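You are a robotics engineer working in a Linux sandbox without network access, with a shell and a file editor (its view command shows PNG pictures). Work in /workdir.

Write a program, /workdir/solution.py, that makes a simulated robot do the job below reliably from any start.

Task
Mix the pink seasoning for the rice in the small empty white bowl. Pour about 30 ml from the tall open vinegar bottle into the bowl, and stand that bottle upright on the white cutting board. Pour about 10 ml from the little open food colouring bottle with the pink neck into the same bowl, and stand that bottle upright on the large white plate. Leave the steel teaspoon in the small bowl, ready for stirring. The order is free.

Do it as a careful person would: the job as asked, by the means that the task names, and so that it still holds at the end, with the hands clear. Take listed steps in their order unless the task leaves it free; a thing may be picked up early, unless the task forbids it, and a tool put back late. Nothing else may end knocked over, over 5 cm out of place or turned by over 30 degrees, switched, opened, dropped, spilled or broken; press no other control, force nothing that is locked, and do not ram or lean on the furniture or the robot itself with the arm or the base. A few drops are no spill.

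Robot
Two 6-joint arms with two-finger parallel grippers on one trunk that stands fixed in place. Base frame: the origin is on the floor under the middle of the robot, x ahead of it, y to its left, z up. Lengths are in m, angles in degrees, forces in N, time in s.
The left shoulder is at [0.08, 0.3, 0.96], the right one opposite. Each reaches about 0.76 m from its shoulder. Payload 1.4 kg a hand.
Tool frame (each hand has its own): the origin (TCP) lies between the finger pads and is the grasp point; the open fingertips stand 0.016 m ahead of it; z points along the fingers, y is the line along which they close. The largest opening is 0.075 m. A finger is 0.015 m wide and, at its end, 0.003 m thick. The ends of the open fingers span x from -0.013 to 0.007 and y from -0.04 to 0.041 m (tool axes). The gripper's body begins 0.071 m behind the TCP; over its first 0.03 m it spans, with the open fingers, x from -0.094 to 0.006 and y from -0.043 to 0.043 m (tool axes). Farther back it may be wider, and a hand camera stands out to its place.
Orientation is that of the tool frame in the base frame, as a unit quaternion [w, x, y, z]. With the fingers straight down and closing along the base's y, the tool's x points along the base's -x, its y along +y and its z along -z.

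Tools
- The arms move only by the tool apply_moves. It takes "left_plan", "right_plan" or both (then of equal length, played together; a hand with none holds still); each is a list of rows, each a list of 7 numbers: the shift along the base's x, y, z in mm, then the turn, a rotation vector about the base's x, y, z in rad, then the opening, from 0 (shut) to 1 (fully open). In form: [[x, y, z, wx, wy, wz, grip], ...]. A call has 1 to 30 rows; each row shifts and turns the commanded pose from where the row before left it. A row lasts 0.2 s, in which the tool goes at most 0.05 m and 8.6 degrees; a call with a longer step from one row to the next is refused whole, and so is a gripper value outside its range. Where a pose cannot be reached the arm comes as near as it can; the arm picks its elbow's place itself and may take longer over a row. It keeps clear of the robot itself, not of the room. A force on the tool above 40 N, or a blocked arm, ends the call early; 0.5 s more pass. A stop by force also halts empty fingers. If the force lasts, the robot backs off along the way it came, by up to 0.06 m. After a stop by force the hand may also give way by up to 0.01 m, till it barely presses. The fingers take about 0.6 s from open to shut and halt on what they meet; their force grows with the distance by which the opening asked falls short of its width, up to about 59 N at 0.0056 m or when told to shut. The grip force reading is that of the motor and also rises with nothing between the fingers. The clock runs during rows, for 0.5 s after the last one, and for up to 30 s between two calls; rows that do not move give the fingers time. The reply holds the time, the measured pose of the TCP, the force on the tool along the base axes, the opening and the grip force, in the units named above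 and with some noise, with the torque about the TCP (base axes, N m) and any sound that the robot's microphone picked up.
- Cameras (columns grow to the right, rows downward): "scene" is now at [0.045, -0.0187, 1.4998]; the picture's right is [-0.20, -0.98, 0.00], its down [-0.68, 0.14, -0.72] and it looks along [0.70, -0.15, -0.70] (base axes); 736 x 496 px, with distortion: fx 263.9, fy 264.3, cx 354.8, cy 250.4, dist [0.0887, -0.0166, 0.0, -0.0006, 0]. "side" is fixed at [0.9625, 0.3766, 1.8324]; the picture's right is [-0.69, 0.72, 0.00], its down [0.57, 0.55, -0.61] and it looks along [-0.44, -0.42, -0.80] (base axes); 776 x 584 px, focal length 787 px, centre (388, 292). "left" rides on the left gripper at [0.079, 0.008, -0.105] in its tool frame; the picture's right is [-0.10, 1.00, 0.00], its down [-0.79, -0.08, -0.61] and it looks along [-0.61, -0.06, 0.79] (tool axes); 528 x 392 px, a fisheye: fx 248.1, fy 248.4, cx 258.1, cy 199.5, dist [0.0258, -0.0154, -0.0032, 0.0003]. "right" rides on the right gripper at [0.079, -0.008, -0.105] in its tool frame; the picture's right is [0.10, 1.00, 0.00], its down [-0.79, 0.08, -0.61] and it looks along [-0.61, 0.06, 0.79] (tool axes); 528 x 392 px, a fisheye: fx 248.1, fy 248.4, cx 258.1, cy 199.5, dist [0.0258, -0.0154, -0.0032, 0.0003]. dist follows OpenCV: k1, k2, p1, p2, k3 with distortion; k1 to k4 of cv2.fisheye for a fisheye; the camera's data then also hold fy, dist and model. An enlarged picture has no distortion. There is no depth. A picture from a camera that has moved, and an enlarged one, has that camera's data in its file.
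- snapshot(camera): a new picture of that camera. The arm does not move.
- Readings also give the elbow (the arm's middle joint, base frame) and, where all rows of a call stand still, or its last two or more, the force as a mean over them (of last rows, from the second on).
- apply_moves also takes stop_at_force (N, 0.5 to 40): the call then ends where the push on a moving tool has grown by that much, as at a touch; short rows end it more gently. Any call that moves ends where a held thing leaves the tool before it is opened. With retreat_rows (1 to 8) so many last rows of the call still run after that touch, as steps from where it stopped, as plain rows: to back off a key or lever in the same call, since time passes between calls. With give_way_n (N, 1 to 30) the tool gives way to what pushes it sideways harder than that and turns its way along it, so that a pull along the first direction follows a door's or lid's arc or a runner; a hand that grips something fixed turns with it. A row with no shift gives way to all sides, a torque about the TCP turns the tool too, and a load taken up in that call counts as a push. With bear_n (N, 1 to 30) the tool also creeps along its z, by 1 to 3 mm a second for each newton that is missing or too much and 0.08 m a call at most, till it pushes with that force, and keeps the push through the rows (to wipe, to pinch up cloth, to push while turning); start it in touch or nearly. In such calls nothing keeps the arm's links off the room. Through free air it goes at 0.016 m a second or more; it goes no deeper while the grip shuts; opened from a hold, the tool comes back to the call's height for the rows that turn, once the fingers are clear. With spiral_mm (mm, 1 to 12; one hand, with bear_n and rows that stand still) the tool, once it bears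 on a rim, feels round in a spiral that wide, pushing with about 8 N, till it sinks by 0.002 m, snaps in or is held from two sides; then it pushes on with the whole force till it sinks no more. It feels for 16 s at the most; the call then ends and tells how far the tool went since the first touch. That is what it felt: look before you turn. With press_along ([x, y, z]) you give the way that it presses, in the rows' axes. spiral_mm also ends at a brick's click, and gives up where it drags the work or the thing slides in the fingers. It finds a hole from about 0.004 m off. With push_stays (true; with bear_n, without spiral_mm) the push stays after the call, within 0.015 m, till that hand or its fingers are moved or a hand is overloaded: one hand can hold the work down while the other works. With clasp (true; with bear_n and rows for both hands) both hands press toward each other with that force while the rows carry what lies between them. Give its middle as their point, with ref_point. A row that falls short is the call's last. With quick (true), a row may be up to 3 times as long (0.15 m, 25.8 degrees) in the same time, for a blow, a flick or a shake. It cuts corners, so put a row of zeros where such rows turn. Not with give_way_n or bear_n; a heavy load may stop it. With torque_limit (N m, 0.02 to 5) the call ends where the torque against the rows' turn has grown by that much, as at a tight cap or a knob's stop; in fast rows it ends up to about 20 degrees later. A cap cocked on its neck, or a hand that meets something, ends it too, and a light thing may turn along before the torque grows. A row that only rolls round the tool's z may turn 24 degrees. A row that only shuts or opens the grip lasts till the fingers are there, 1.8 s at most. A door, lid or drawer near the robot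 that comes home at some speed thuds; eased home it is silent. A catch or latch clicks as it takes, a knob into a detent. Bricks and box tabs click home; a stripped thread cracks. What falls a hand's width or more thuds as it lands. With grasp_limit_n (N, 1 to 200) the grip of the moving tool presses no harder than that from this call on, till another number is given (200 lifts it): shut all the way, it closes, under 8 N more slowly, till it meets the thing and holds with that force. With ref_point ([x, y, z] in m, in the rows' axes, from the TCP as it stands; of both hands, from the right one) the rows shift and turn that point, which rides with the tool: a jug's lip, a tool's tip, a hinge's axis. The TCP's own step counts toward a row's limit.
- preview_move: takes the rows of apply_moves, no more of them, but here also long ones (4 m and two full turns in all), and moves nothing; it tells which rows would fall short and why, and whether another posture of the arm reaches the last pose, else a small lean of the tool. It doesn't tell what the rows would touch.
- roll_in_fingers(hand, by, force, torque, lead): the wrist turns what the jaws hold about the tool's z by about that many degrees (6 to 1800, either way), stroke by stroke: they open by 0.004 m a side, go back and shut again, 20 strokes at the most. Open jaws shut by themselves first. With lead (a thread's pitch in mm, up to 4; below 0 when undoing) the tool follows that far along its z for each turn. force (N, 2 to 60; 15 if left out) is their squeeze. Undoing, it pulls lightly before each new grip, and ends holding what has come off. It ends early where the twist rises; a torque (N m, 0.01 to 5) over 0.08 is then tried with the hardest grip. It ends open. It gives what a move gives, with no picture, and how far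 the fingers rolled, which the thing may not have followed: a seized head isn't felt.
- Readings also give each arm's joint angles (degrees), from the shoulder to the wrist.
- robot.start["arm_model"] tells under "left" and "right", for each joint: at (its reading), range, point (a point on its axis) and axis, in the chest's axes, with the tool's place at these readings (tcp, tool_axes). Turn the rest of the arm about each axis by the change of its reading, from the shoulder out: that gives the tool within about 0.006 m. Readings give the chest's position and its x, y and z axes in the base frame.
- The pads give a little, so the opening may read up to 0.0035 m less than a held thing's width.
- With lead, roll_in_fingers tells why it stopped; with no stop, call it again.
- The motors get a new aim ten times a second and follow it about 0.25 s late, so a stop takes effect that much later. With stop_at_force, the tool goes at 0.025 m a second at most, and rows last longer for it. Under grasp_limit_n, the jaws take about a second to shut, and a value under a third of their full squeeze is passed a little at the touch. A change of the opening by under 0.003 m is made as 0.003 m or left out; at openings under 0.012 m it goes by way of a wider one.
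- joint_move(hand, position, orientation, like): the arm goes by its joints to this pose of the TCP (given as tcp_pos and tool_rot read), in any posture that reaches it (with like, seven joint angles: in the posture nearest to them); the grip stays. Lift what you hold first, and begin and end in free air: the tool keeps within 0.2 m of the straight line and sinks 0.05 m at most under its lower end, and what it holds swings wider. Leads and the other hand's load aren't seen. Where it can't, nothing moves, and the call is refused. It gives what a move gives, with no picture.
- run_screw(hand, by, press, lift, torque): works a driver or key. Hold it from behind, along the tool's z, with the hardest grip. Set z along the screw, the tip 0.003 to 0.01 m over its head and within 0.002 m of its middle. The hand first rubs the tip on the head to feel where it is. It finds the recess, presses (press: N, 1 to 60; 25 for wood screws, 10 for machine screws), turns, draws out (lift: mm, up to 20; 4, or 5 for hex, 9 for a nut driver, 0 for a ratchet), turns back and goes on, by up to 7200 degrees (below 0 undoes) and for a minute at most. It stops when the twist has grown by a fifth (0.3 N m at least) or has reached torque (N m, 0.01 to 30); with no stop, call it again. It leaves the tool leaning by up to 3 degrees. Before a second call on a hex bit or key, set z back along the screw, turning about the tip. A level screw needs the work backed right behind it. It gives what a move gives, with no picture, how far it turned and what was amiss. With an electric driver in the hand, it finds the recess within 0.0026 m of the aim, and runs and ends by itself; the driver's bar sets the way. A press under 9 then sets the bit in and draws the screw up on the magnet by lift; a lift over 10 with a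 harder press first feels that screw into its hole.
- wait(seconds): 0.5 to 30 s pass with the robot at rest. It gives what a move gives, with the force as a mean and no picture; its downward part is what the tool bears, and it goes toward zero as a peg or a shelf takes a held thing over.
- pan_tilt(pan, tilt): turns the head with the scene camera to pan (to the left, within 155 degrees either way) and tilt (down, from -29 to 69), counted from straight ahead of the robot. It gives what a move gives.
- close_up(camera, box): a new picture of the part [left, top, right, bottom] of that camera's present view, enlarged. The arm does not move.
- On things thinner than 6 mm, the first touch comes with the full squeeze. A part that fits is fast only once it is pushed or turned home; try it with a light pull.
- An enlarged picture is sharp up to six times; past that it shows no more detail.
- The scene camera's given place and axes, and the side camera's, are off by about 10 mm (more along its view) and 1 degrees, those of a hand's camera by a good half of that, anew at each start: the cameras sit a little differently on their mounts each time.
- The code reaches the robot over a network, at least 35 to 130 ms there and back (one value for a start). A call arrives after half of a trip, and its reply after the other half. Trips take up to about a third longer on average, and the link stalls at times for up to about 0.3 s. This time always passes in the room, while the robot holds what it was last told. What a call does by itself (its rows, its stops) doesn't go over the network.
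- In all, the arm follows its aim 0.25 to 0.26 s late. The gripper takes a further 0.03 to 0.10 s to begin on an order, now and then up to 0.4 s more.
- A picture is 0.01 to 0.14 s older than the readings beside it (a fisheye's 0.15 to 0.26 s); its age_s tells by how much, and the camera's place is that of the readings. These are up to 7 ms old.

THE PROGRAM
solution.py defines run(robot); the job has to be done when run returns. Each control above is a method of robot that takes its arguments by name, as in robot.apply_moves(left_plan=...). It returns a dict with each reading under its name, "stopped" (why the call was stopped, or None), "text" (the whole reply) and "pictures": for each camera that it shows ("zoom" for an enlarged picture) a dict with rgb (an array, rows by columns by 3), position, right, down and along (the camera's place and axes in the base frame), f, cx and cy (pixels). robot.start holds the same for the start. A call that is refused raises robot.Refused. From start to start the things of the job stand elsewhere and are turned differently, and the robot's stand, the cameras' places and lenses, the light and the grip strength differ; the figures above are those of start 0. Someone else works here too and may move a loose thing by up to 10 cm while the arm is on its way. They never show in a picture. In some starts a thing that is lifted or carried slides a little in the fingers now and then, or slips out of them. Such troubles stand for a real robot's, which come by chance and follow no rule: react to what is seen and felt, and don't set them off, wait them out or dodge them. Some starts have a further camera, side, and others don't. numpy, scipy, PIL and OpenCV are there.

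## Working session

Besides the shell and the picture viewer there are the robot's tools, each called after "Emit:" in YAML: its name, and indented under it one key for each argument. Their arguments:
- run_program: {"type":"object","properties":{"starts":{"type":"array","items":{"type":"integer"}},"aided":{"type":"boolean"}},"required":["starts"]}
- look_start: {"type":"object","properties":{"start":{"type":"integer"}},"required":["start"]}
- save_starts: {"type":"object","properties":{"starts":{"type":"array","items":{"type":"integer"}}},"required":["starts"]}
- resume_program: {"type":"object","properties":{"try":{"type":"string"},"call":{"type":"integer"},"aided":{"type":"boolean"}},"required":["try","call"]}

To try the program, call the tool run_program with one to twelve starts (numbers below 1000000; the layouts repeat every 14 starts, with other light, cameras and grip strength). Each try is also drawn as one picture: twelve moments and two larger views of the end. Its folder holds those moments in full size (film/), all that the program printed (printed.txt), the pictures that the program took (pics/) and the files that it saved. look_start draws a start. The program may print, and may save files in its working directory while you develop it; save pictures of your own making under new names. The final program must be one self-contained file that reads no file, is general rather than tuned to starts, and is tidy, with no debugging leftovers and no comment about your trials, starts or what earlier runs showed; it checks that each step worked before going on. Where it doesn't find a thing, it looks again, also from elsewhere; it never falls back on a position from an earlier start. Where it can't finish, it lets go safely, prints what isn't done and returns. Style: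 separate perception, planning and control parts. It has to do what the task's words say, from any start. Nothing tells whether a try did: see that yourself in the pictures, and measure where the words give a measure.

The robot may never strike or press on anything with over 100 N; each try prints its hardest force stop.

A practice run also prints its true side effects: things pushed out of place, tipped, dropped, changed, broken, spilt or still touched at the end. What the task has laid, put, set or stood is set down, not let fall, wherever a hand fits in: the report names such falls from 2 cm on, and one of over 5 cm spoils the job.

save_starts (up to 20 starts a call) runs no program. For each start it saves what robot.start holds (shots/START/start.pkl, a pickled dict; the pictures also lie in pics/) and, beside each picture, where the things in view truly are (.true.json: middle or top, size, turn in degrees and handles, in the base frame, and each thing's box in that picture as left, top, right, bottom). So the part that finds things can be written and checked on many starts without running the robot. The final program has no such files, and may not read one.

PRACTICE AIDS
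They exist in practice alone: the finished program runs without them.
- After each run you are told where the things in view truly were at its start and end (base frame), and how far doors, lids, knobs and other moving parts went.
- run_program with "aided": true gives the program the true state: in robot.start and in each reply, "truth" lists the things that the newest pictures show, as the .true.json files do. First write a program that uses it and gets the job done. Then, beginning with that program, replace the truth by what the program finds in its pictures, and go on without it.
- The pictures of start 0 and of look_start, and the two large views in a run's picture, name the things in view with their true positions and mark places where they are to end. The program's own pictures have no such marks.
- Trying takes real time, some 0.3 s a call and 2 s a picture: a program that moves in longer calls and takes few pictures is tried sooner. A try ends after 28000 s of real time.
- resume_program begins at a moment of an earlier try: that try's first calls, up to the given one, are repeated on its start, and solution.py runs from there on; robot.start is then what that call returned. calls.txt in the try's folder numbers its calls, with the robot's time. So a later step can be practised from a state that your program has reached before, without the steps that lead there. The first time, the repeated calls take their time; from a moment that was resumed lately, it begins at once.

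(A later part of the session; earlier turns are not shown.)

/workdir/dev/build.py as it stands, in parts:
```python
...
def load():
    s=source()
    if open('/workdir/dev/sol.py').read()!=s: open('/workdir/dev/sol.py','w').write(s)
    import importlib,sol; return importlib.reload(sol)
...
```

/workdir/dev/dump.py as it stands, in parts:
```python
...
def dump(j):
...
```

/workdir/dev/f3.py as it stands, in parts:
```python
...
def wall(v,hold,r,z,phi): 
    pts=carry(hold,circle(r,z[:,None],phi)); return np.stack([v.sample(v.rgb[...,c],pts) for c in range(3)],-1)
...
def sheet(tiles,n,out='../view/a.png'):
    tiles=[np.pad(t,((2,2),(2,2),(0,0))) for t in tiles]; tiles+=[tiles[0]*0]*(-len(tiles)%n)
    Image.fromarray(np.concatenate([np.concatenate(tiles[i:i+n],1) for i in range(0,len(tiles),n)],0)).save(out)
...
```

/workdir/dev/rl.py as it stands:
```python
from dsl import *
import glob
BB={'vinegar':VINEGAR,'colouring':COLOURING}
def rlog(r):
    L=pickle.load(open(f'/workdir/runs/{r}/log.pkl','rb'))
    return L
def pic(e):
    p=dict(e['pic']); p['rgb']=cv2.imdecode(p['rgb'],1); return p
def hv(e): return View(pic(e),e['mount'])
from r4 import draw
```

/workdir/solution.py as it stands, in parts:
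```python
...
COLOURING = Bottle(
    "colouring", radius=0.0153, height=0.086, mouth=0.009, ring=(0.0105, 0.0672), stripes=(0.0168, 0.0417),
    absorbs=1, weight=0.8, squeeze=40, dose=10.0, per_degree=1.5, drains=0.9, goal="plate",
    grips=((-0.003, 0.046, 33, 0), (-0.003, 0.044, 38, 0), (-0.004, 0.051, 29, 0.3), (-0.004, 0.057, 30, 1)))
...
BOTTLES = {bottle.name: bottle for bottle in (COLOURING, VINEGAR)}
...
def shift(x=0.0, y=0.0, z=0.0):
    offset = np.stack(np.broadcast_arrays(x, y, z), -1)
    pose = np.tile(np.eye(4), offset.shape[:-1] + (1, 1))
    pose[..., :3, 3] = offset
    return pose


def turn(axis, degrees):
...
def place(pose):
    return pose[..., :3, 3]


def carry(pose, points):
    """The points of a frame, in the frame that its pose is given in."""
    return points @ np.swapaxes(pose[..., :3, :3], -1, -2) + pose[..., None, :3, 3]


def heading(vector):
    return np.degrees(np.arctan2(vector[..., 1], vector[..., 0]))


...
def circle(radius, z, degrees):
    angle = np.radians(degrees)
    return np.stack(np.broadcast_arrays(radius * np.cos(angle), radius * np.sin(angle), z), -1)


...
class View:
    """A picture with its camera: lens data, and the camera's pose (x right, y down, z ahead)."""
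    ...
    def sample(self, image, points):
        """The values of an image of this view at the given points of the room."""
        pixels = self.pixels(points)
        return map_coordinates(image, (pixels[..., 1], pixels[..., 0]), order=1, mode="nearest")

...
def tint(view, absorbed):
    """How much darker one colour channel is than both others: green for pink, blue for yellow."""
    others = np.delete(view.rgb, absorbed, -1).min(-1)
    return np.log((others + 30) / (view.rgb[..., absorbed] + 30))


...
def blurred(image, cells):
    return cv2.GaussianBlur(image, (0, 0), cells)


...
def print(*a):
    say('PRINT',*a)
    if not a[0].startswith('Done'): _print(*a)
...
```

Emit:
run_program:
  starts: [227,228,229,230,231,232,234,235,236,239,240,247]
  aided: true

```text
start 227: the program ran to its end; ended at 354 s after 225 calls; force stops 0; side effects: none; picture: runs/037_start227/film.png
truly, at the start (base frame, m): rice vinegar bottle middle [0.547, -0.33, 0.999], turned -12.0 degrees; small rice bowl middle [0.524, -0.128, 0.93], turned 158.0 degrees; board top [0.765, -0.02, 0.911], turned -88.0 degrees; food colouring bottle middle [0.546, 0.04, 0.943], turned -7.0 degrees; serving plate top [0.445, 0.232, 0.906], turned 112.0 degrees; teaspoon middle [0.418, -0.164, 0.907], turned -89.0 degrees; serving plate middle [0.445, 0.232, 0.91], turned 112.0 degrees; vinegar cap middle [0.5, -0.4, 0.908], turned -90.0 degrees; right unit drawer middle [0.577, -0.3, 0.78], slid to 0.0 (shut 0.0, open 0.475); colouring cap middle [0.6, 0.33, 0.908], turned -90.0 degrees; right middle cupboard door middle [0.379, 0.176, 0.51], turned to 0.0 degrees (shut 0.0, open 108.0)
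truly, at the end (base frame, m): rice vinegar bottle middle [0.719, -0.16, 1.01], turned 12.0 degrees; small rice bowl middle [0.524, -0.128, 0.93], turned 158.0 degrees; board top [0.765, -0.02, 0.911], turned -89.0 degrees; food colouring bottle middle [0.448, 0.22, 0.949], turned 32.0 degrees; serving plate top [0.445, 0.232, 0.906], turned 112.0 degrees; teaspoon middle [0.418, -0.164, 0.907], turned -89.0 degrees; vinegar cap middle [0.5, -0.4, 0.908], turned -90.0 degrees
truly, parts that move: right unit drawer slides from 0 (shut) to 475 (open) mm: 0 at the start, 0 to 0 on the way, 0 at the end; right middle cupboard door turns from 0 (shut) to 108 (open) degrees: 0 at the start, 0 to 0 on the way, 0 at the end; lunch box catch turns from 0 (shut) to 100 (open) degrees: 0 at the start, 0 to 0 on the way, 0 at the end
Trying again: the bowl is not seen where it was
NOT done: spoon in the bowl
col . . . 89.1:4.0 91.5:9.0 92.1:9.9 93.1:10.8 = 10.5
vin . . . . . . 87.4:3.8 88.2:10.2 88.6:17.7 88.7:21.8 88.5:25.8 = 26.3

start 228: the program ran to its end; ended at 459 s after 303 calls; force stops 0; side effects: none; picture: runs/037_start228/film.png
truly, at the start (base frame, m): rice vinegar bottle middle [0.692, -0.32, 0.999], turned 90.0 degrees; small rice bowl middle [0.57, -0.035, 0.93], turned 4.0 degrees; board top [0.815, -0.02, 0.911], turned -88.0 degrees; food colouring bottle middle [0.425, 0.054, 0.943], turned 75.0 degrees; serving plate top [0.487, 0.273, 0.906], turned -20.0 degrees; teaspoon middle [0.507, -0.195, 0.907], turned -1.0 degrees; serving plate middle [0.487, 0.273, 0.91], turned -20.0 degrees; vinegar cap middle [0.55, -0.4, 0.908], turned -90.0 degrees; right unit drawer middle [0.627, -0.3, 0.78], slid to 0.0 (shut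 0.0, open 0.475); colouring cap middle [0.65, 0.33, 0.908], turned -90.0 degrees; right middle cupboard door middle [0.429, 0.176, 0.51], turned to 0.0 degrees (shut 0.0, open 108.0)
truly, at the end (base frame, m): rice vinegar bottle middle [0.736, -0.169, 1.01], turned 111.0 degrees; small rice bowl middle [0.57, -0.035, 0.93], turned 4.0 degrees; board top [0.815, -0.02, 0.911], turned -88.0 degrees; food colouring bottle middle [0.502, 0.269, 0.949], turned 104.0 degrees; serving plate top [0.487, 0.273, 0.906], turned -20.0 degrees; teaspoon middle [0.507, -0.195, 0.907], turned -1.0 degrees
truly, parts that move: right unit drawer slides from 0 (shut) to 475 (open) mm: 0 at the start, 0 to 0 on the way, 0 at the end; right middle cupboard door turns from 0 (shut) to 108 (open) degrees: 0 at the start, 0 to 0 on the way, 0 at the end; lunch box catch turns from 0 (shut) to 100 (open) degrees: 0 at the start, 0 to 0 on the way, 0 at the end; lunch box lid turns from 0 (shut) to 105 (open) degrees: -0 at the start, -0 to -0 on the way, -0 at the end
Trying again: the vinegar is not quite where it was expected
NOT done: spoon in the bowl
col . . 86.0:4.1 88.2:8.2 89.4:8.1 90.3:9.8 90.6:10.0 91.3:9.8 92.7:11.9 = 11.7
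vin . . . 84.4:3.5 85.5:11.6 86.0:20.6 85.8:27.9 = 27.4

start 229: the program ran to its end; ended at 321 s after 197 calls; force stops 0; side effects: none; picture: runs/037_start229/film.png
truly, at the start (base frame, m): rice vinegar bottle middle [0.44, -0.271, 0.999], turned 11.0 degrees; small rice bowl middle [0.537, -0.008, 0.93], turned -87.0 degrees; board top [0.765, 0.03, 0.911], turned -88.0 degrees; food colouring bottle middle [0.579, 0.129, 0.943], turned 61.0 degrees; serving plate top [0.52, 0.27, 0.906], turned -90.0 degrees; teaspoon middle [0.393, -0.082, 0.907], turned -143.0 degrees; vinegar cap middle [0.5, -0.35, 0.908], turned -90.0 degrees; serving plate middle [0.52, 0.27, 0.91], turned -90.0 degrees; colouring cap middle [0.6, 0.38, 0.908], turned -90.0 degrees; right unit drawer middle [0.577, -0.25, 0.78], slid to 0.0 (shut 0.0, open 0.475); right middle cupboard door middle [0.379, 0.226, 0.51], turned to 0.0 degrees (shut 0.0, open 108.0)
truly, at the end (base frame, m): rice vinegar bottle middle [0.71, -0.084, 1.01], turned 40.0 degrees; small rice bowl middle [0.537, -0.008, 0.93], turned -87.0 degrees; board top [0.765, 0.03, 0.911], turned -89.0 degrees; food colouring bottle middle [0.526, 0.27, 0.949], turned 71.0 degrees; serving plate top [0.52, 0.27, 0.906], turned -90.0 degrees; teaspoon middle [0.393, -0.082, 0.907], turned -143.0 degrees
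truly, parts that move: right unit drawer slides from 0 (shut) to 475 (open) mm: 0 at the start, 0 to 0 on the way, 0 at the end; right middle cupboard door turns from 0 (shut) to 108 (open) degrees: 0 at the start, 0 to 0 on the way, 0 at the end; lunch box catch turns from 0 (shut) to 100 (open) degrees: 0 at the start, 0 to 0 on the way, 0 at the end
NOT done: spoon in the bowl
col . . . 89.1:4.4 91.4:9.2 92.0:9.4 93.0:9.6 94.0:12.0 = 11.9
vin . . . 84.5:3.1 85.6:11.1 85.9:19.6 85.7:26.7 = 26.6

start 230: the program ran to its end; ended at 329 s after 212 calls; force stops 0; side effects: none; picture: runs/037_start230/film.png
truly, at the start (base frame, m): rice vinegar bottle middle [0.582, -0.207, 0.999], turned -82.0 degrees; small rice bowl middle [0.521, -0.063, 0.93], turned 21.0 degrees; board top [0.765, 0.03, 0.911], turned -88.0 degrees; food colouring bottle middle [0.563, 0.077, 0.943], turned -152.0 degrees; serving plate top [0.428, 0.366, 0.906], turned 75.0 degrees; teaspoon middle [0.385, 0.074, 0.907], turned 97.0 degrees; vinegar cap middle [0.5, -0.35, 0.908], turned -90.0 degrees; serving plate middle [0.428, 0.366, 0.91], turned 75.0 degrees; right unit drawer middle [0.577, -0.25, 0.78], slid to 0.0 (shut 0.0, open 0.475); colouring cap middle [0.6, 0.38, 0.908], turned -90.0 degrees
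truly, at the end (base frame, m): rice vinegar bottle middle [0.723, -0.083, 1.01], turned -68.0 degrees; small rice bowl middle [0.521, -0.063, 0.93], turned 21.0 degrees; board top [0.765, 0.03, 0.911], turned -88.0 degrees; food colouring bottle middle [0.435, 0.361, 0.949], turned -107.0 degrees; serving plate top [0.428, 0.366, 0.906], turned 75.0 degrees; teaspoon middle [0.385, 0.074, 0.907], turned 97.0 degrees; serving plate middle [0.428, 0.366, 0.91], turned 75.0 degrees; vinegar cap middle [0.5, -0.35, 0.908], turned -90.0 degrees
truly, parts that move: right unit drawer slides from 0 (shut) to 475 (open) mm: 0 at the start, 0 to 0 on the way, 0 at the end; lunch box catch turns from 0 (shut) to 100 (open) degrees: 0 at the start, 0 to 0 on the way, 0 at the end; lunch box lid turns from 0 (shut) to 105 (open) degrees: -0 at the start, -0 to -0 on the way, -0 at the end
NOT done: spoon in the bowl
col . . . 88.3:4.1 90.2:8.2 90.9:9.0 91.6:9.5 = 9.3
vin . . . . . 87.2:-0.7 88.4:5.2 89.2:13.0 89.6:23.1 89.3:27.4 89.3:30.7 = 30.6

start 231: the program ran to its end; ended at 363 s after 229 calls; force stops 0; side effects: none; picture: runs/037_start231/film.png
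truly, at the start (base frame, m): rice vinegar bottle middle [0.687, -0.268, 0.999], turned 53.0 degrees; small rice bowl middle [0.563, -0.138, 0.93], turned 70.0 degrees; board top [0.815, -0.02, 0.911], turned -88.0 degrees; food colouring bottle middle [0.648, 0.002, 0.943], turned -78.0 degrees; serving plate top [0.488, 0.258, 0.906], turned 174.0 degrees; teaspoon middle [0.414, -0.032, 0.907], turned -98.0 degrees; serving plate middle [0.488, 0.258, 0.91], turned 174.0 degrees; vinegar cap middle [0.55, -0.4, 0.908], turned -90.0 degrees; right unit drawer middle [0.627, -0.3, 0.78], slid to 0.0 (shut 0.0, open 0.475); colouring cap middle [0.65, 0.33, 0.908], turned -90.0 degrees; right middle cupboard door middle [0.429, 0.176, 0.51], turned to 0.0 degrees (shut 0.0, open 108.0)
truly, at the end (base frame, m): rice vinegar bottle middle [0.725, -0.133, 1.01], turned 55.0 degrees; small rice bowl middle [0.563, -0.138, 0.93], turned 70.0 degrees; board top [0.815, -0.02, 0.911], turned -88.0 degrees; food colouring bottle middle [0.48, 0.236, 0.949], turned -46.0 degrees; serving plate top [0.488, 0.258, 0.906], turned 174.0 degrees; teaspoon middle [0.414, -0.032, 0.907], turned -98.0 degrees
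truly, parts that move: right unit drawer slides from 0 (shut) to 475 (open) mm: 0 at the start, 0 to 0 on the way, 0 at the end; right middle cupboard door turns from 0 (shut) to 108 (open) degrees: 0 at the start, 0 to 0 on the way, 0 at the end; lunch box catch turns from 0 (shut) to 100 (open) degrees: 0 at the start, 0 to 0 on the way, 0 at the end; lunch box lid turns from 0 (shut) to 105 (open) degrees: -0 at the start, -0 to -0 on the way, -0 at the end
NOT done: spoon in the bowl
col . . . 88.0:4.2 89.9:8.4 90.2:8.6 91.2:9.5 = 9.5
vin . . . 84.1:-0.7 . . . 89.1:7.4 89.7:14.7 90.2:24.7 89.7:28.7 = 28.3

start 232: the program ran to its end; ended at 331 s after 218 calls; force stops 0; side effects: none; picture: runs/037_start232/film.png
truly, at the start (base frame, m): rice vinegar bottle middle [0.44, -0.178, 0.999], turned -157.0 degrees; small rice bowl middle [0.524, -0.049, 0.93], turned 66.0 degrees; board top [0.765, 0.03, 0.911], turned -88.0 degrees; food colouring bottle middle [0.584, 0.116, 0.943], turned 26.0 degrees; serving plate top [0.468, 0.379, 0.906], turned -95.0 degrees; teaspoon middle [0.41, -0.05, 0.907], turned -90.0 degrees; vinegar cap middle [0.5, -0.35, 0.908], turned -90.0 degrees; serving plate middle [0.468, 0.379, 0.91], turned -95.0 degrees; right unit drawer middle [0.577, -0.25, 0.78], slid to 0.0 (shut 0.0, open 0.475); colouring cap middle [0.6, 0.38, 0.908], turned -90.0 degrees; right middle cupboard door middle [0.379, 0.226, 0.51], turned to 0.0 degrees (shut 0.0, open 108.0)
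truly, at the end (base frame, m): rice vinegar bottle middle [0.705, 0.083, 1.01], turned -134.0 degrees; small rice bowl middle [0.524, -0.049, 0.93], turned 66.0 degrees; board top [0.765, 0.03, 0.911], turned -88.0 degrees; food colouring bottle middle [0.483, 0.372, 0.949], turned 54.0 degrees; serving plate top [0.468, 0.379, 0.906], turned -95.0 degrees; teaspoon middle [0.41, -0.05, 0.907], turned -90.0 degrees; serving plate middle [0.468, 0.379, 0.91], turned -95.0 degrees
truly, parts that move: right unit drawer slides from 0 (shut) to 475 (open) mm: 0 at the start, 0 to 0 on the way, 0 at the end; right middle cupboard door turns from 0 (shut) to 108 (open) degrees: 0 at the start, 0 to 0 on the way, 0 at the end
NOT done: spoon in the bowl
col . 84.4:2.9 86.9:3.9 89.3:9.2 90.1:10.4 91.3:11.6 = 11.4
vin . . . . . 87.7:3.6 89.1:14.4 89.2:22.1 89.1:28.5 89.1:31.1 = 31.7

start 234: the program ran to its end; ended at 384 s after 228 calls; force stops 0; side effects: none; picture: runs/037_start234/film.png
truly, at the start (base frame, m): rice vinegar bottle middle [0.528, -0.256, 0.999], turned -111.0 degrees; small rice bowl middle [0.6, -0.107, 0.93], turned 179.0 degrees; board top [0.815, -0.02, 0.911], turned -88.0 degrees; food colouring bottle middle [0.512, 0.001, 0.943], turned 116.0 degrees; serving plate top [0.464, 0.208, 0.906], turned -1.0 degrees; teaspoon middle [0.441, -0.05, 0.907], turned 101.0 degrees; serving plate middle [0.464, 0.208, 0.91], turned -1.0 degrees; vinegar cap middle [0.55, -0.4, 0.908], turned -90.0 degrees; right unit drawer middle [0.627, -0.3, 0.78], slid to 0.0 (shut 0.0, open 0.475); colouring cap middle [0.65, 0.33, 0.908], turned -90.0 degrees; right middle cupboard door middle [0.429, 0.176, 0.51], turned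 to 0.0 degrees (shut 0.0, open 108.0)
truly, at the end (base frame, m): rice vinegar bottle middle [0.762, -0.14, 1.01], turned -87.0 degrees; small rice bowl middle [0.6, -0.107, 0.93], turned 179.0 degrees; board top [0.815, -0.02, 0.911], turned -89.0 degrees; food colouring bottle middle [0.47, 0.213, 0.949], turned 154.0 degrees; serving plate top [0.464, 0.208, 0.906], turned -1.0 degrees; teaspoon middle [0.441, -0.05, 0.907], turned 101.0 degrees; vinegar cap middle [0.55, -0.4, 0.908], turned -90.0 degrees
truly, parts that move: right unit drawer slides from 0 (shut) to 475 (open) mm: 0 at the start, 0 to 0 on the way, 0 at the end; right middle cupboard door turns from 0 (shut) to 108 (open) degrees: 0 at the start, 0 to 0 on the way, 0 at the end; lunch box catch turns from 0 (shut) to 100 (open) degrees: 0 at the start, 0 to 0 on the way, 0 at the end
NOT done: spoon in the bowl
col . . . 89.0:4.2 91.1:9.2 91.6:9.3 92.6:10.6 = 10.6
vin . 81.6:-0.7 . . . . . . . 88.9:4.0 89.4:7.6 90.0:13.9 90.1:17.9 90.7:23.1 = 22.3

start 235: the program ran to its end; ended at 337 s after 215 calls; force stops 0; side effects: none; picture: runs/037_start235/film.png
truly, at the start (base frame, m): rice vinegar bottle middle [0.574, -0.292, 0.999], turned 67.0 degrees; small rice bowl middle [0.528, 0.059, 0.93], turned 39.0 degrees; board top [0.765, 0.08, 0.911], turned -88.0 degrees; food colouring bottle middle [0.383, 0.19, 0.943], turned -17.0 degrees; serving plate top [0.52, 0.32, 0.906], turned -90.0 degrees; teaspoon middle [0.39, 0.041, 0.907], turned 111.0 degrees; vinegar cap middle [0.5, -0.3, 0.908], turned -90.0 degrees; serving plate middle [0.52, 0.32, 0.91], turned -90.0 degrees; right unit drawer middle [0.577, -0.2, 0.78], slid to 0.0 (shut 0.0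, open 0.475); colouring cap middle [0.6, 0.43, 0.908], turned -90.0 degrees; right middle cupboard door middle [0.379, 0.276, 0.51], turned to 0.0 degrees (shut 0.0, open 108.0)
truly, at the end (base frame, m): rice vinegar bottle middle [0.708, 0.01, 1.01], turned 127.0 degrees; small rice bowl middle [0.528, 0.059, 0.93], turned 39.0 degrees; board top [0.765, 0.08, 0.911], turned -89.0 degrees; food colouring bottle middle [0.532, 0.327, 0.949], turned -2.0 degrees; serving plate top [0.52, 0.32, 0.906], turned -90.0 degrees; teaspoon middle [0.39, 0.041, 0.907], turned 111.0 degrees
truly, parts that move: right unit drawer slides from 0 (shut) to 475 (open) mm: 0 at the start, 0 to 0 on the way, 0 at the end; right middle cupboard door turns from 0 (shut) to 108 (open) degrees: 0 at the start, 0 to 0 on the way, 0 at the end; lunch box catch turns from 0 (shut) to 100 (open) degrees: 0 at the start, 0 to 0 on the way, 0 at the end; lunch box lid turns from 0 (shut) to 105 (open) degrees: -0 at the start, -0 to -0 on the way, -0 at the end
NOT done: spoon in the bowl
col . 83.9:4.0 85.6:7.6 86.1:8.2 87.0:8.4 87.9:10.0 = 9.7
vin . 81.8:-1.0 83.2:-1.1 . . . . . 91.5:13.3 91.5:20.2 91.4:24.6 91.7:29.4 = 29.4

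start 236: the program ran to its end; ended at 316 s after 207 calls; force stops 0; side effects: none; picture: runs/037_start236/film.png
truly, at the start (base frame, m): rice vinegar bottle middle [0.55, -0.15, 0.999], turned 102.0 degrees; small rice bowl middle [0.595, -0.03, 0.93], turned 105.0 degrees; board top [0.815, -0.02, 0.911], turned -88.0 degrees; food colouring bottle middle [0.473, 0.054, 0.943], turned 7.0 degrees; serving plate top [0.487, 0.229, 0.906], turned -104.0 degrees; teaspoon middle [0.409, -0.114, 0.907], turned 89.0 degrees; serving plate middle [0.487, 0.229, 0.91], turned -104.0 degrees; vinegar cap middle [0.55, -0.4, 0.908], turned -90.0 degrees; right unit drawer middle [0.627, -0.3, 0.78], slid to 0.0 (shut 0.0, open 0.475); colouring cap middle [0.65, 0.33, 0.908], turned -90.0 degrees; right middle cupboard door middle [0.429, 0.176, 0.51], turned to 0.0 degrees (shut 0.0, open 108.0)
truly, at the end (base frame, m): rice vinegar bottle middle [0.761, -0.117, 1.01], turned 80.0 degrees; small rice bowl middle [0.595, -0.03, 0.93], turned 105.0 degrees; board top [0.815, -0.02, 0.911], turned -89.0 degrees; food colouring bottle middle [0.493, 0.234, 0.949], turned 30.0 degrees; serving plate top [0.487, 0.229, 0.906], turned -104.0 degrees; teaspoon middle [0.409, -0.114, 0.907], turned 89.0 degrees
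truly, parts that move: right unit drawer slides from 0 (shut) to 475 (open) mm: 0 at the start, 0 to 0 on the way, 0 at the end; right middle cupboard door turns from 0 (shut) to 108 (open) degrees: 0 at the start, 0 to 0 on the way, 0 at the end; lunch box catch turns from 0 (shut) to 100 (open) degrees: 0 at the start, 0 to 0 on the way, 0 at the end
NOT done: spoon in the bowl
col . 84.2:3.7 86.3:7.5 87.3:7.0 89.7:11.1 = 11.1
vin . . . . 85.9:3.6 87.0:12.2 87.3:19.6 87.4:27.1 87.2:28.0 87.4:30.8 = 31.6

start 239: the program ran to its end; ended at 408 s after 254 calls; force stops 0; side effects: none; picture: runs/037_start239/film.png
truly, at the start (base frame, m): rice vinegar bottle middle [0.526, -0.28, 0.999], turned 117.0 degrees; small rice bowl middle [0.552, -0.116, 0.93], turned 173.0 degrees; board top [0.765, -0.07, 0.911], turned -88.0 degrees; food colouring bottle middle [0.42, 0.016, 0.943], turned 169.0 degrees; serving plate top [0.435, 0.205, 0.906], turned 89.0 degrees; teaspoon middle [0.379, -0.257, 0.907], turned 92.0 degrees; serving plate middle [0.435, 0.205, 0.91], turned 89.0 degrees; vinegar cap middle [0.5, -0.45, 0.908], turned -90.0 degrees; right unit drawer middle [0.577, -0.35, 0.78], slid to 0.0 (shut 0.0, open 0.475); colouring cap middle [0.6, 0.28, 0.908], turned -90.0 degrees; left middle cupboard door middle [0.379, 0.574, 0.51], turned to 0.0 degrees (shut 0.0, open 108.0)
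truly, at the end (base frame, m): rice vinegar bottle middle [0.707, -0.161, 1.01], turned 109.0 degrees; small rice bowl middle [0.552, -0.116, 0.93], turned 173.0 degrees; board top [0.765, -0.07, 0.911], turned -88.0 degrees; food colouring bottle middle [0.434, 0.211, 0.949], turned 178.0 degrees; serving plate top [0.435, 0.205, 0.906], turned 89.0 degrees; teaspoon middle [0.379, -0.257, 0.907], turned 92.0 degrees; vinegar cap middle [0.5, -0.45, 0.908], turned -90.0 degrees
truly, parts that move: right unit drawer slides from 0 (shut) to 475 (open) mm: 0 at the start, 0 to 0 on the way, 0 at the end; left middle cupboard door turns from 0 (shut) to 108 (open) degrees: 0 at the start, 0 to 0 on the way, 0 at the end; lunch box catch turns from 0 (shut) to 100 (open) degrees: 0 at the start, 0 to 0 on the way, 0 at the end
NOT done: spoon in the bowl
col . . 85.6:3.8 87.5:7.5 88.8:8.5 89.7:9.2 90.6:9.3 90.6:10.5 = 10.2
vin . . . . . 83.7:-1.1 84.5:-0.8 85.0:-0.8 . . 87.1:8.9 86.7:14.9 86.1:14.4 86.9:14.4 87.3:13.8 87.1:25.1 = 24.4

start 240: the program ran to its end; ended at 304 s after 201 calls; force stops 0; side effects: none; picture: runs/037_start240/film.png
truly, at the start (base frame, m): rice vinegar bottle middle [0.568, -0.224, 0.999], turned -75.0 degrees; small rice bowl middle [0.529, -0.008, 0.93], turned -125.0 degrees; board top [0.765, 0.03, 0.911], turned -88.0 degrees; food colouring bottle middle [0.482, 0.126, 0.943], turned 71.0 degrees; serving plate top [0.52, 0.27, 0.906], turned -90.0 degrees; teaspoon middle [0.372, 0.066, 0.907], turned -75.0 degrees; serving plate middle [0.52, 0.27, 0.91], turned -90.0 degrees; vinegar cap middle [0.5, -0.35, 0.908], turned -90.0 degrees; right unit drawer middle [0.577, -0.25, 0.78], slid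 to 0.0 (shut 0.0, open 0.475); colouring cap middle [0.6, 0.38, 0.908], turned -90.0 degrees; right middle cupboard door middle [0.379, 0.226, 0.51], turned to 0.0 degrees (shut 0.0, open 108.0)
truly, at the end (base frame, m): rice vinegar bottle middle [0.717, -0.064, 1.01], turned -59.0 degrees; small rice bowl middle [0.529, -0.008, 0.93], turned -125.0 degrees; board top [0.765, 0.03, 0.911], turned -88.0 degrees; food colouring bottle middle [0.528, 0.266, 0.949], turned 109.0 degrees; serving plate top [0.52, 0.27, 0.906], turned -90.0 degrees; teaspoon middle [0.372, 0.066, 0.907], turned -75.0 degrees
truly, parts that move: right unit drawer slides from 0 (shut) to 475 (open) mm: 0 at the start, 0 to 0 on the way, 0 at the end; right middle cupboard door turns from 0 (shut) to 108 (open) degrees: 0 at the start, 0 to 0 on the way, 0 at the end; lunch box catch turns from 0 (shut) to 100 (open) degrees: 0 at the start, 0 to 0 on the way, 0 at the end; lunch box lid turns from 0 (shut) to 105 (open) degrees: -0 at the start, -0 to -0 on the way, -0 at the end
NOT done: spoon in the bowl
col . . 85.7:3.5 87.8:4.8 89.6:9.2 = 9.1
vin . . . . 84.7:8.6 84.8:12.8 85.7:19.7 85.3:24.2 = 23.5

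start 247: the program ran to its end; ended at 335 s after 217 calls; force stops 0; side effects: none; picture: runs/037_start247/film.png
truly, at the start (base frame, m): rice vinegar bottle middle [0.558, -0.1, 0.999], turned 16.0 degrees; small rice bowl middle [0.519, 0.055, 0.93], turned 121.0 degrees; board top [0.765, 0.03, 0.911], turned -88.0 degrees; food colouring bottle middle [0.391, 0.064, 0.943], turned -163.0 degrees; serving plate top [0.52, 0.27, 0.906], turned -90.0 degrees; teaspoon middle [0.418, -0.108, 0.907], turned 81.0 degrees; serving plate middle [0.52, 0.27, 0.91], turned -90.0 degrees; vinegar cap middle [0.5, -0.35, 0.908], turned -90.0 degrees; right unit drawer middle [0.577, -0.25, 0.78], slid to 0.0 (shut 0.0, open 0.475); colouring cap middle [0.6, 0.38, 0.908], turned -90.0 degrees; right middle cupboard door middle [0.379, 0.226, 0.51], turned to 0.0 degrees (shut 0.0, open 108.0)
truly, at the end (base frame, m): rice vinegar bottle middle [0.709, -0.053, 1.01], turned -14.0 degrees; small rice bowl middle [0.519, 0.055, 0.93], turned 121.0 degrees; board top [0.765, 0.03, 0.911], turned -88.0 degrees; food colouring bottle middle [0.525, 0.269, 0.949], turned -147.0 degrees; serving plate top [0.52, 0.27, 0.906], turned -90.0 degrees; teaspoon middle [0.418, -0.108, 0.907], turned 81.0 degrees; vinegar cap middle [0.5, -0.35, 0.908], turned -90.0 degrees
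truly, parts that move: right unit drawer slides from 0 (shut) to 475 (open) mm: 0 at the start, 0 to 0 on the way, 0 at the end; right middle cupboard door turns from 0 (shut) to 108 (open) degrees: 0 at the start, 0 to 0 on the way, 0 at the end
NOT done: spoon in the bowl
col . . 86.3:3.6 89.1:8.0 90.3:9.5 91.2:10.2 92.0:10.1 93.0:12.3 = 12.2
vin . 81.6:0.9 82.5:5.3 83.0:12.6 83.3:21.9 82.4:21.8 82.0:21.1 82.6:22.3 83.0:22.1 83.6:27.3 = 27.0
```

```bash
cd /workdir/dev && cp final_033.py ../solution.py && cat > gauge.py <<'E'
from f3 import *
from scipy.optimize import minimize
BORE={'colouring':.0140,'vinegar':.0265}; OUT={'colouring':.0160,'vinegar':.0293}
def fit(v,b,p0):
    t=np.maximum(tint(v,b.absorbs),0); t=np.minimum(t,.5); eye=heading(place(v.pose)-place(p0)); A=np.arange(0,360,4.)
    px=v.focal[0]/norm(place(v.pose)-place(p0))
    top=cv2.morphologyEx(t,cv2.MORPH_TOPHAT,np.ones((int(px*.005)|1,)*2,np.uint8))
    def pts(x): return np.r_[circle(b.ring[0],b.ring[1],A),circle(b.radius*x[4],b.stripes[1]+x[3]/1e3,A),circle(b.radius*x[4],b.stripes[0]+x[5]/1e3,eye+np.arange(-70,71,2.))]
    def pose(x): return shift(x[0]/1e3,x[1]/1e3,0)@p0@shift(z=b.stripes[1])@turn(X,x[6])@turn(Y,x[7])@shift(z=-b.stripes[1])
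    x=np.array([0,0,0,0,1.02,0,0,0.])
    for s in (.0012,.0006,.0003):
        im=blurred(top,s*px); n=im.max()
        f=lambda x:-v.sample(im,carry(pose(x),pts(x))).mean()/n+.0005*(x[6]**2+x[7]**2)+.001*(x[3]**2+x[5]**2)+.001*x[2]**2+((x[4]-1.02)/.1)**2*.01
        x=minimize(f,x,method='Powell',options=dict(direc=np.diag([.5,.5,.5,.3,.01,.3,.5,.5]),xtol=1e-2,ftol=1e-4)).x
    return pose(x)@shift(z=x[3]/1e3),x
def level(e):
    b=BB[e['B']]; v=View(pic(e)); p,x=fit(v,b,e['pose']); far=heading(carry(inv(p),place(v.pose)[None])[0])+180
    st=.0001 if b is COLOURING else .0003; z=b.stripes[1]+st*np.arange(40,-260,-1); phi=np.arange(-60,60,1.)
    u=wall(v,p,BORE[b.name]*x[4]/1.02,z,far+phi)
    if b is COLOURING: wet=(u[...,1]<.4*np.percentile(u[...,1],90))&(u[...,0]<u[...,1]+40)
    else:
        y=np.log(u[...,:2].mean(-1)+10)-np.log(u[...,2]+10)-.35*np.log(u.mean(-1)+10); y=blurred(y,1); dry=np.median(y[55:90]); 
    if b is COLOURING:
        m=wet[:,15:105].mean(1); k=np.argmax((m[10:]-m[:-10])*(np.arange(len(m)-10)>50))+5
    else:
        m=np.median(y[:,25:95],1); d=np.array([m[k:k+6].mean()-m[k-6:k].mean() if 60<k<290 and np.median(m[k:k+14])>dry+.05 and np.median(m[k-30:k-3])<dry+.05 else -1 for k in range(len(m))]); k=d.argmax()
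    u=np.ascontiguousarray(u.astype(np.uint8)); u[k,::3]=(0,255,0); u[40,::5]=(0,0,255)
    return z[k],u,x
def both(r):
    L=pickle.load(open(f'/workdir/runs/{r}/lev.pkl','rb')); out={}
    for i,n in enumerate(BOTTLES):
        E=[e for e in L if e['B']==n]; a,b=level(E[0]),level(E[-1])
        out[n]=(np.pi*BORE[n]**2*(a[0]-b[0])*1e6,E[-1]['tag'][1][i],a,b)
    return out
if __name__=='__main__':
    from multiprocessing import Pool
    cv2.setNumThreads(1)
    RR=[d.split('/')[-1] for a in sys.argv[1:] for d in sorted(glob.glob(f'/workdir/runs/{a}*')) if glob.glob(d+'/lev.pkl')]
    O=Pool(2).map(both,RR); T=[[],[]]
    for r,o in zip(RR,O):
        print(r,' | '.join(f'{n[:3]} bottle {v[0]:.1f} pool {v[1]:.1f} (z {v[2][0]*1e3:.1f}>{v[3][0]*1e3:.1f} r {v[2][2][4]:.2f} {v[3][2][4]:.2f})' for n,v in o.items()))
        for i,v in enumerate(o.values()): T[i]+=[v[2][1],v[3][1]]
    pickle.dump({r:{n:v[:2] for n,v in o.items()} for r,o in zip(RR,O)},open(f'gauge_{sys.argv[1]}.pkl','wb'))
    sheet(T[0]+[T[0][0]*0]*(-len(T[0])%12)+T[1],12)
E
time python3 gauge.py 037
```

```text
037_start227 col bottle 8.6 pool 10.5 (z 37.3>23.4 r 1.02 0.97) | vin bottle 10.6 pool 25.8 (z 66.4>61.6 r 0.96 0.95)
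037_start228 col bottle 14.2 pool 11.7 (z 40.1>17.0 r 1.00 1.01) | vin bottle 47.7 pool 27.5 (z 93.7>72.1 r 1.03 1.02)
037_start229 col bottle -4.9 pool 11.9 (z 37.2>45.2 r 1.09 1.08) | vin bottle 29.8 pool 26.7 (z 83.5>70.0 r 1.00 1.01)
037_start230 col bottle 7.8 pool 9.3 (z 37.4>24.8 r 1.08 1.01) | vin bottle 29.1 pool 30.7 (z 73.6>60.4 r 1.00 1.01)
037_start231 col bottle 8.7 pool 9.5 (z 37.0>22.8 r 1.04 1.02) | vin bottle 0.0 pool 28.7 (z 93.7>93.7 r 0.96 0.95)
037_start232 col bottle 12.5 pool 11.4 (z 37.1>16.8 r 1.02 1.02) | vin bottle 11.9 pool 31.1 (z 81.4>76.0 r 0.95 0.95)
037_start234 col bottle 11.6 pool 10.6 (z 39.6>20.8 r 1.00 1.01) | vin bottle 17.9 pool 23.1 (z 72.1>64.0 r 0.99 0.98)
037_start235 col bottle 11.8 pool 9.7 (z 39.8>20.7 r 1.03 1.09) | vin bottle 31.8 pool 29.4 (z 82.3>67.9 r 1.04 1.05)
037_start236 col bottle 2.7 pool 11.1 (z 23.3>18.9 r 1.00 1.06) | vin bottle 23.8 pool 30.8 (z 92.5>81.7 r 1.05 1.04)
037_start239 col bottle 10.0 pool 10.2 (z 36.7>20.5 r 1.06 1.01) | vin bottle 9.3 pool 25.1 (z 72.4>68.2 r 1.01 0.99)
037_start240 col bottle 8.9 pool 9.1 (z 37.7>23.2 r 0.99 1.06) | vin bottle 28.5 pool 24.2 (z 87.4>74.5 r 1.01 1.01)
037_start247 col bottle -9.1 pool 12.2 (z 30.4>45.2 r 0.96 1.03) | vin bottle 38.4 pool 27.3 (z 76.9>59.5 r 0.97 0.96)
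real	0m6.590s
user	0m11.361s
sys	0m0.274s
```

View /workdir/view/a.png

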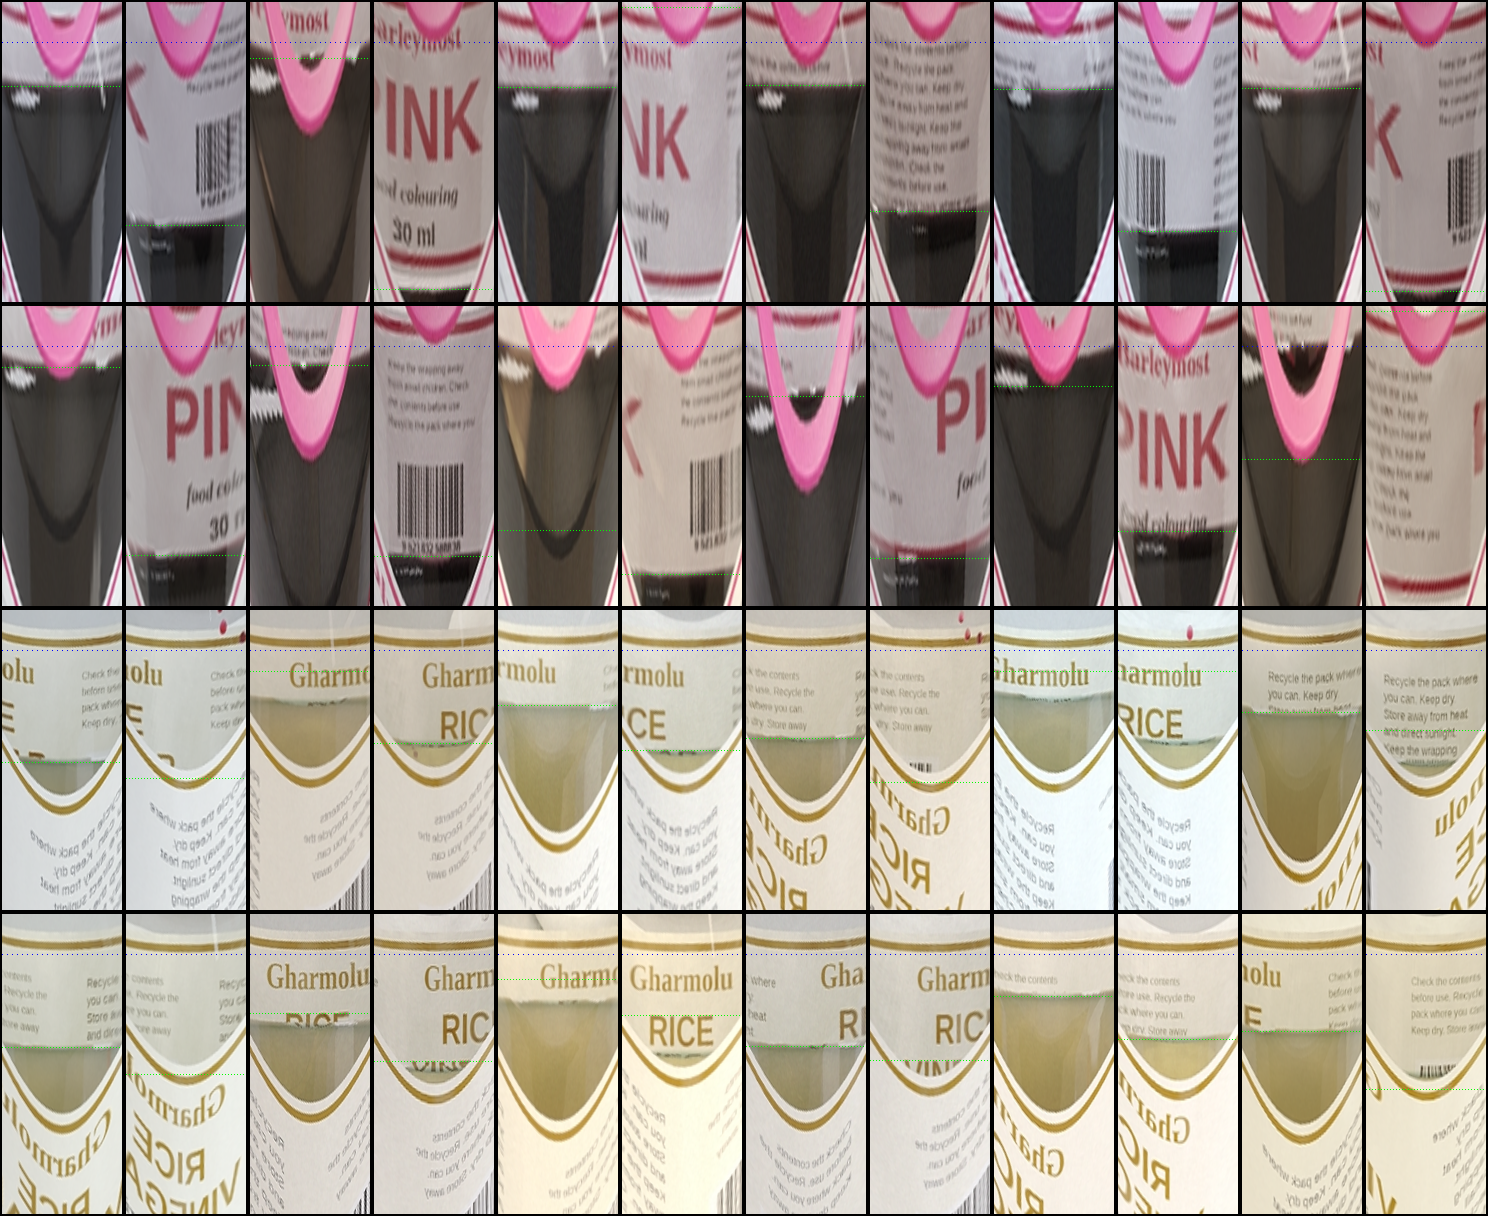

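```bash
cd /workdir; ls; ls dev; wc -l solution.py dev/parts/*; cmp solution.py dev/final_033.py && echo same
```

```text
dev
pics
runs
shots
solution.py
start0
view
__pycache__
a1.py
a10.py
a11.py
a12.py
a13.py
a14.py
a2.py
a3.pkl
a3.py
a4.py
a5.py
a6.py
a7.py
a8.py
a9.py
b1.py
b10.py
b11.py
b2.py
b3.py
b4.py
b5.py
b6.py
b7.py
b8.py
b9.py
build.py
c1.py
c10.py
c11.py
c12.py
c2.py
c3.py
c4.py
c5.py
c6.py
c7.py
c8.py
c9.py
cal.py
cases.pkl
coll.py
d1.py
d10.py
d11.py
d2.py
d3.py
d4.py
d5.py
d5a.txt
d5b.txt
d6.py
d7.py
d8.py
d8a.txt
d8b.txt
d8c.txt
d8d.txt
d9.py
dbg.py
ds.py
dsl.py
dump.py
e1.py
e2.py
e3.py
e30.py
e31.py
e32.py
e33.py
e34.py
e35.py
e36.py
e37.py
e38.py
e4.py
ed.py
ex.py
exp1.py
exp2.py
exp3.py
f1.py
f2.py
f3.py
f4.py
f5.py
f6.py
fake.py
final_033.py
gauge.py
gauge_037.pkl
geo.py
giveup.py
k0.py
k1.py
k2.py
k3.py
k4.py
lev.py
lib.py
mont.py
mounts.pkl
obs.pkl
p1.py
p2.py
p3.py
parts
parts_019
parts_024
parts_033
parts_034
q1.py
q10.py
q11.py
q12.py
q13.py
q14.py
q15.py
q16.py
q17.py
q2.py
q3.py
q4.py
q5.py
q6.py
q7.py
q7b.py
q8.py
q9.py
r0.pkl
r0.txt
r1.pkl
r1.py
r1.txt
r2.py
r3.py
r4.py
r5.py
r6.py
r7.py
r8.py
r9.py
rl.py
s1.py
s2.py
s3.py
s4.py
s5.py
s6.py
s7.py
show.py
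sol.py
sol_014.py
spoonset.pkl
stiff.py
summ.py
surv.pkl
t1.py
t2.py
t3.py
tidy.py
tips.pkl
tongue.pkl
v1.py
v2.py
view_old.py
vin.pkl
  1870 solution.py
    87 dev/parts/00_head.py
   139 dev/parts/10_geometry.py
   650 dev/parts/20_perception.py
   398 dev/parts/30_planning.py
   187 dev/parts/40_control.py
   407 dev/parts/50_job.py
  3738 total
same
```

```bash
cd /workdir/dev; cat gauge.py; cat lev.py
```

```text
from f3 import *
from scipy.optimize import minimize
BORE={'colouring':.0140,'vinegar':.0265}; OUT={'colouring':.0160,'vinegar':.0293}
def fit(v,b,p0):
    t=np.maximum(tint(v,b.absorbs),0); t=np.minimum(t,.5); eye=heading(place(v.pose)-place(p0)); A=np.arange(0,360,4.)
    px=v.focal[0]/norm(place(v.pose)-place(p0))
    top=cv2.morphologyEx(t,cv2.MORPH_TOPHAT,np.ones((int(px*.005)|1,)*2,np.uint8))
    def pts(x): return np.r_[circle(b.ring[0],b.ring[1],A),circle(b.radius*x[4],b.stripes[1]+x[3]/1e3,A),circle(b.radius*x[4],b.stripes[0]+x[5]/1e3,eye+np.arange(-70,71,2.))]
    def pose(x): return shift(x[0]/1e3,x[1]/1e3,0)@p0@shift(z=b.stripes[1])@turn(X,x[6])@turn(Y,x[7])@shift(z=-b.stripes[1])
    x=np.array([0,0,0,0,1.02,0,0,0.])
    for s in (.0012,.0006,.0003):
        im=blurred(top,s*px); n=im.max()
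        f=lambda x:-v.sample(im,carry(pose(x),pts(x))).mean()/n+.0005*(x[6]**2+x[7]**2)+.001*(x[3]**2+x[5]**2)+.001*x[2]**2+((x[4]-1.02)/.1)**2*.01
        x=minimize(f,x,method='Powell',options=dict(direc=np.diag([.5,.5,.5,.3,.01,.3,.5,.5]),xtol=1e-2,ftol=1e-4)).x
    return pose(x)@shift(z=x[3]/1e3),x
def level(e):
    b=BB[e['B']]; v=View(pic(e)); p,x=fit(v,b,e['pose']); far=heading(carry(inv(p),place(v.pose)[None])[0])+180
    st=.0001 if b is COLOURING else .0003; z=b.stripes[1]+st*np.arange(40,-260,-1); phi=np.arange(-60,60,1.)
    u=wall(v,p,BORE[b.name]*x[4]/1.02,z,far+phi)
    if b is COLOURING: wet=(u[...,1]<.4*np.percentile(u[...,1],90))&(u[...,0]<u[...,1]+40)
    else:
        y=np.log(u[...,:2].mean(-1)+10)-np.log(u[...,2]+10)-.35*np.log(u.mean(-1)+10); y=blurred(y,1); dry=np.median(y[55:90]); 
    if b is COLOURING:
        m=wet[:,15:105].mean(1); k=np.argmax((m[10:]-m[:-10])*(np.arange(len(m)-10)>50))+5
    else:
        m=np.median(y[:,25:95],1); d=np.array([m[k:k+6].mean()-m[k-6:k].mean() if 60<k<290 and np.median(m[k:k+14])>dry+.05 and np.median(m[k-30:k-3])<dry+.05 else -1 for k in range(len(m))]); k=d.argmax()
    u=np.ascontiguousarray(u.astype(np.uint8)); u[k,::3]=(0,255,0); u[40,::5]=(0,0,255)
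    return z[k],u,x
def both(r):
    L=pickle.load(open(f'/workdir/runs/{r}/lev.pkl','rb')); out={}
    for i,n in enumerate(BOTTLES):
        E=[e for e in L if e['B']==n]; a,b=level(E[0]),level(E[-1])
        out[n]=(np.pi*BORE[n]**2*(a[0]-b[0])*1e6,E[-1]['tag'][1][i],a,b)
    return out
if __name__=='__main__':
    from multiprocessing import Pool
    cv2.setNumThreads(1)
    RR=[d.split('/')[-1] for a in sys.argv[1:] for d in sorted(glob.glob(f'/workdir/runs/{a}*')) if glob.glob(d+'/lev.pkl')]
    O=Pool(2).map(both,RR); T=[[],[]]
    for r,o in zip(RR,O):
        print(r,' | '.join(f'{n[:3]} bottle {v[0]:.1f} pool {v[1]:.1f} (z {v[2][0]*1e3:.1f}>{v[3][0]*1e3:.1f} r {v[2][2][4]:.2f} {v[3][2][4]:.2f})' for n,v in o.items()))
        for i,v in enumerate(o.values()): T[i]+=[v[2][1],v[3][1]]
    pickle.dump({r:{n:v[:2] for n,v in o.items()} for r,o in zip(RR,O)},open(f'gauge_{sys.argv[1]}.pkl','wb'))
    sheet(T[0]+[T[0][0]*0]*(-len(T[0])%12)+T[1],12)
# ---- level pictures before and after ----
_LEV=[]
def _levels(job,tag):
    for n,b in BOTTLES.items():
        if n not in job.scene.things: continue
        p=job.scene.things[n]; m=.012
        pts=carry(p,circle(b.radius+m,np.array([b.stripes[0]-m,b.ring[1]+m])[:,None],np.arange(0,360,30)).reshape(-1,3))
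        pic=dict(job.link.close_up('scene',job.scene.wide.box_round(pts))); pic['rgb']=cv2.imencode('.png',np.asarray(pic['rgb']))[1]
        _LEV.append(dict(tag=tag,B=n,pose=p,pic=pic,T=_tru(n)))
    pickle.dump(_LEV,open('lev.pkl','wb'))
_survey=Job.survey
def survey(job,*needed):
    _survey(job,*needed)
    if not job.holder() and (needed==tuple(BOTTLES)): _levels(job,(job.link.readings['time'],[round(float(d.poured),1) for d in job.dosings.values()]))
Job.survey=survey
```

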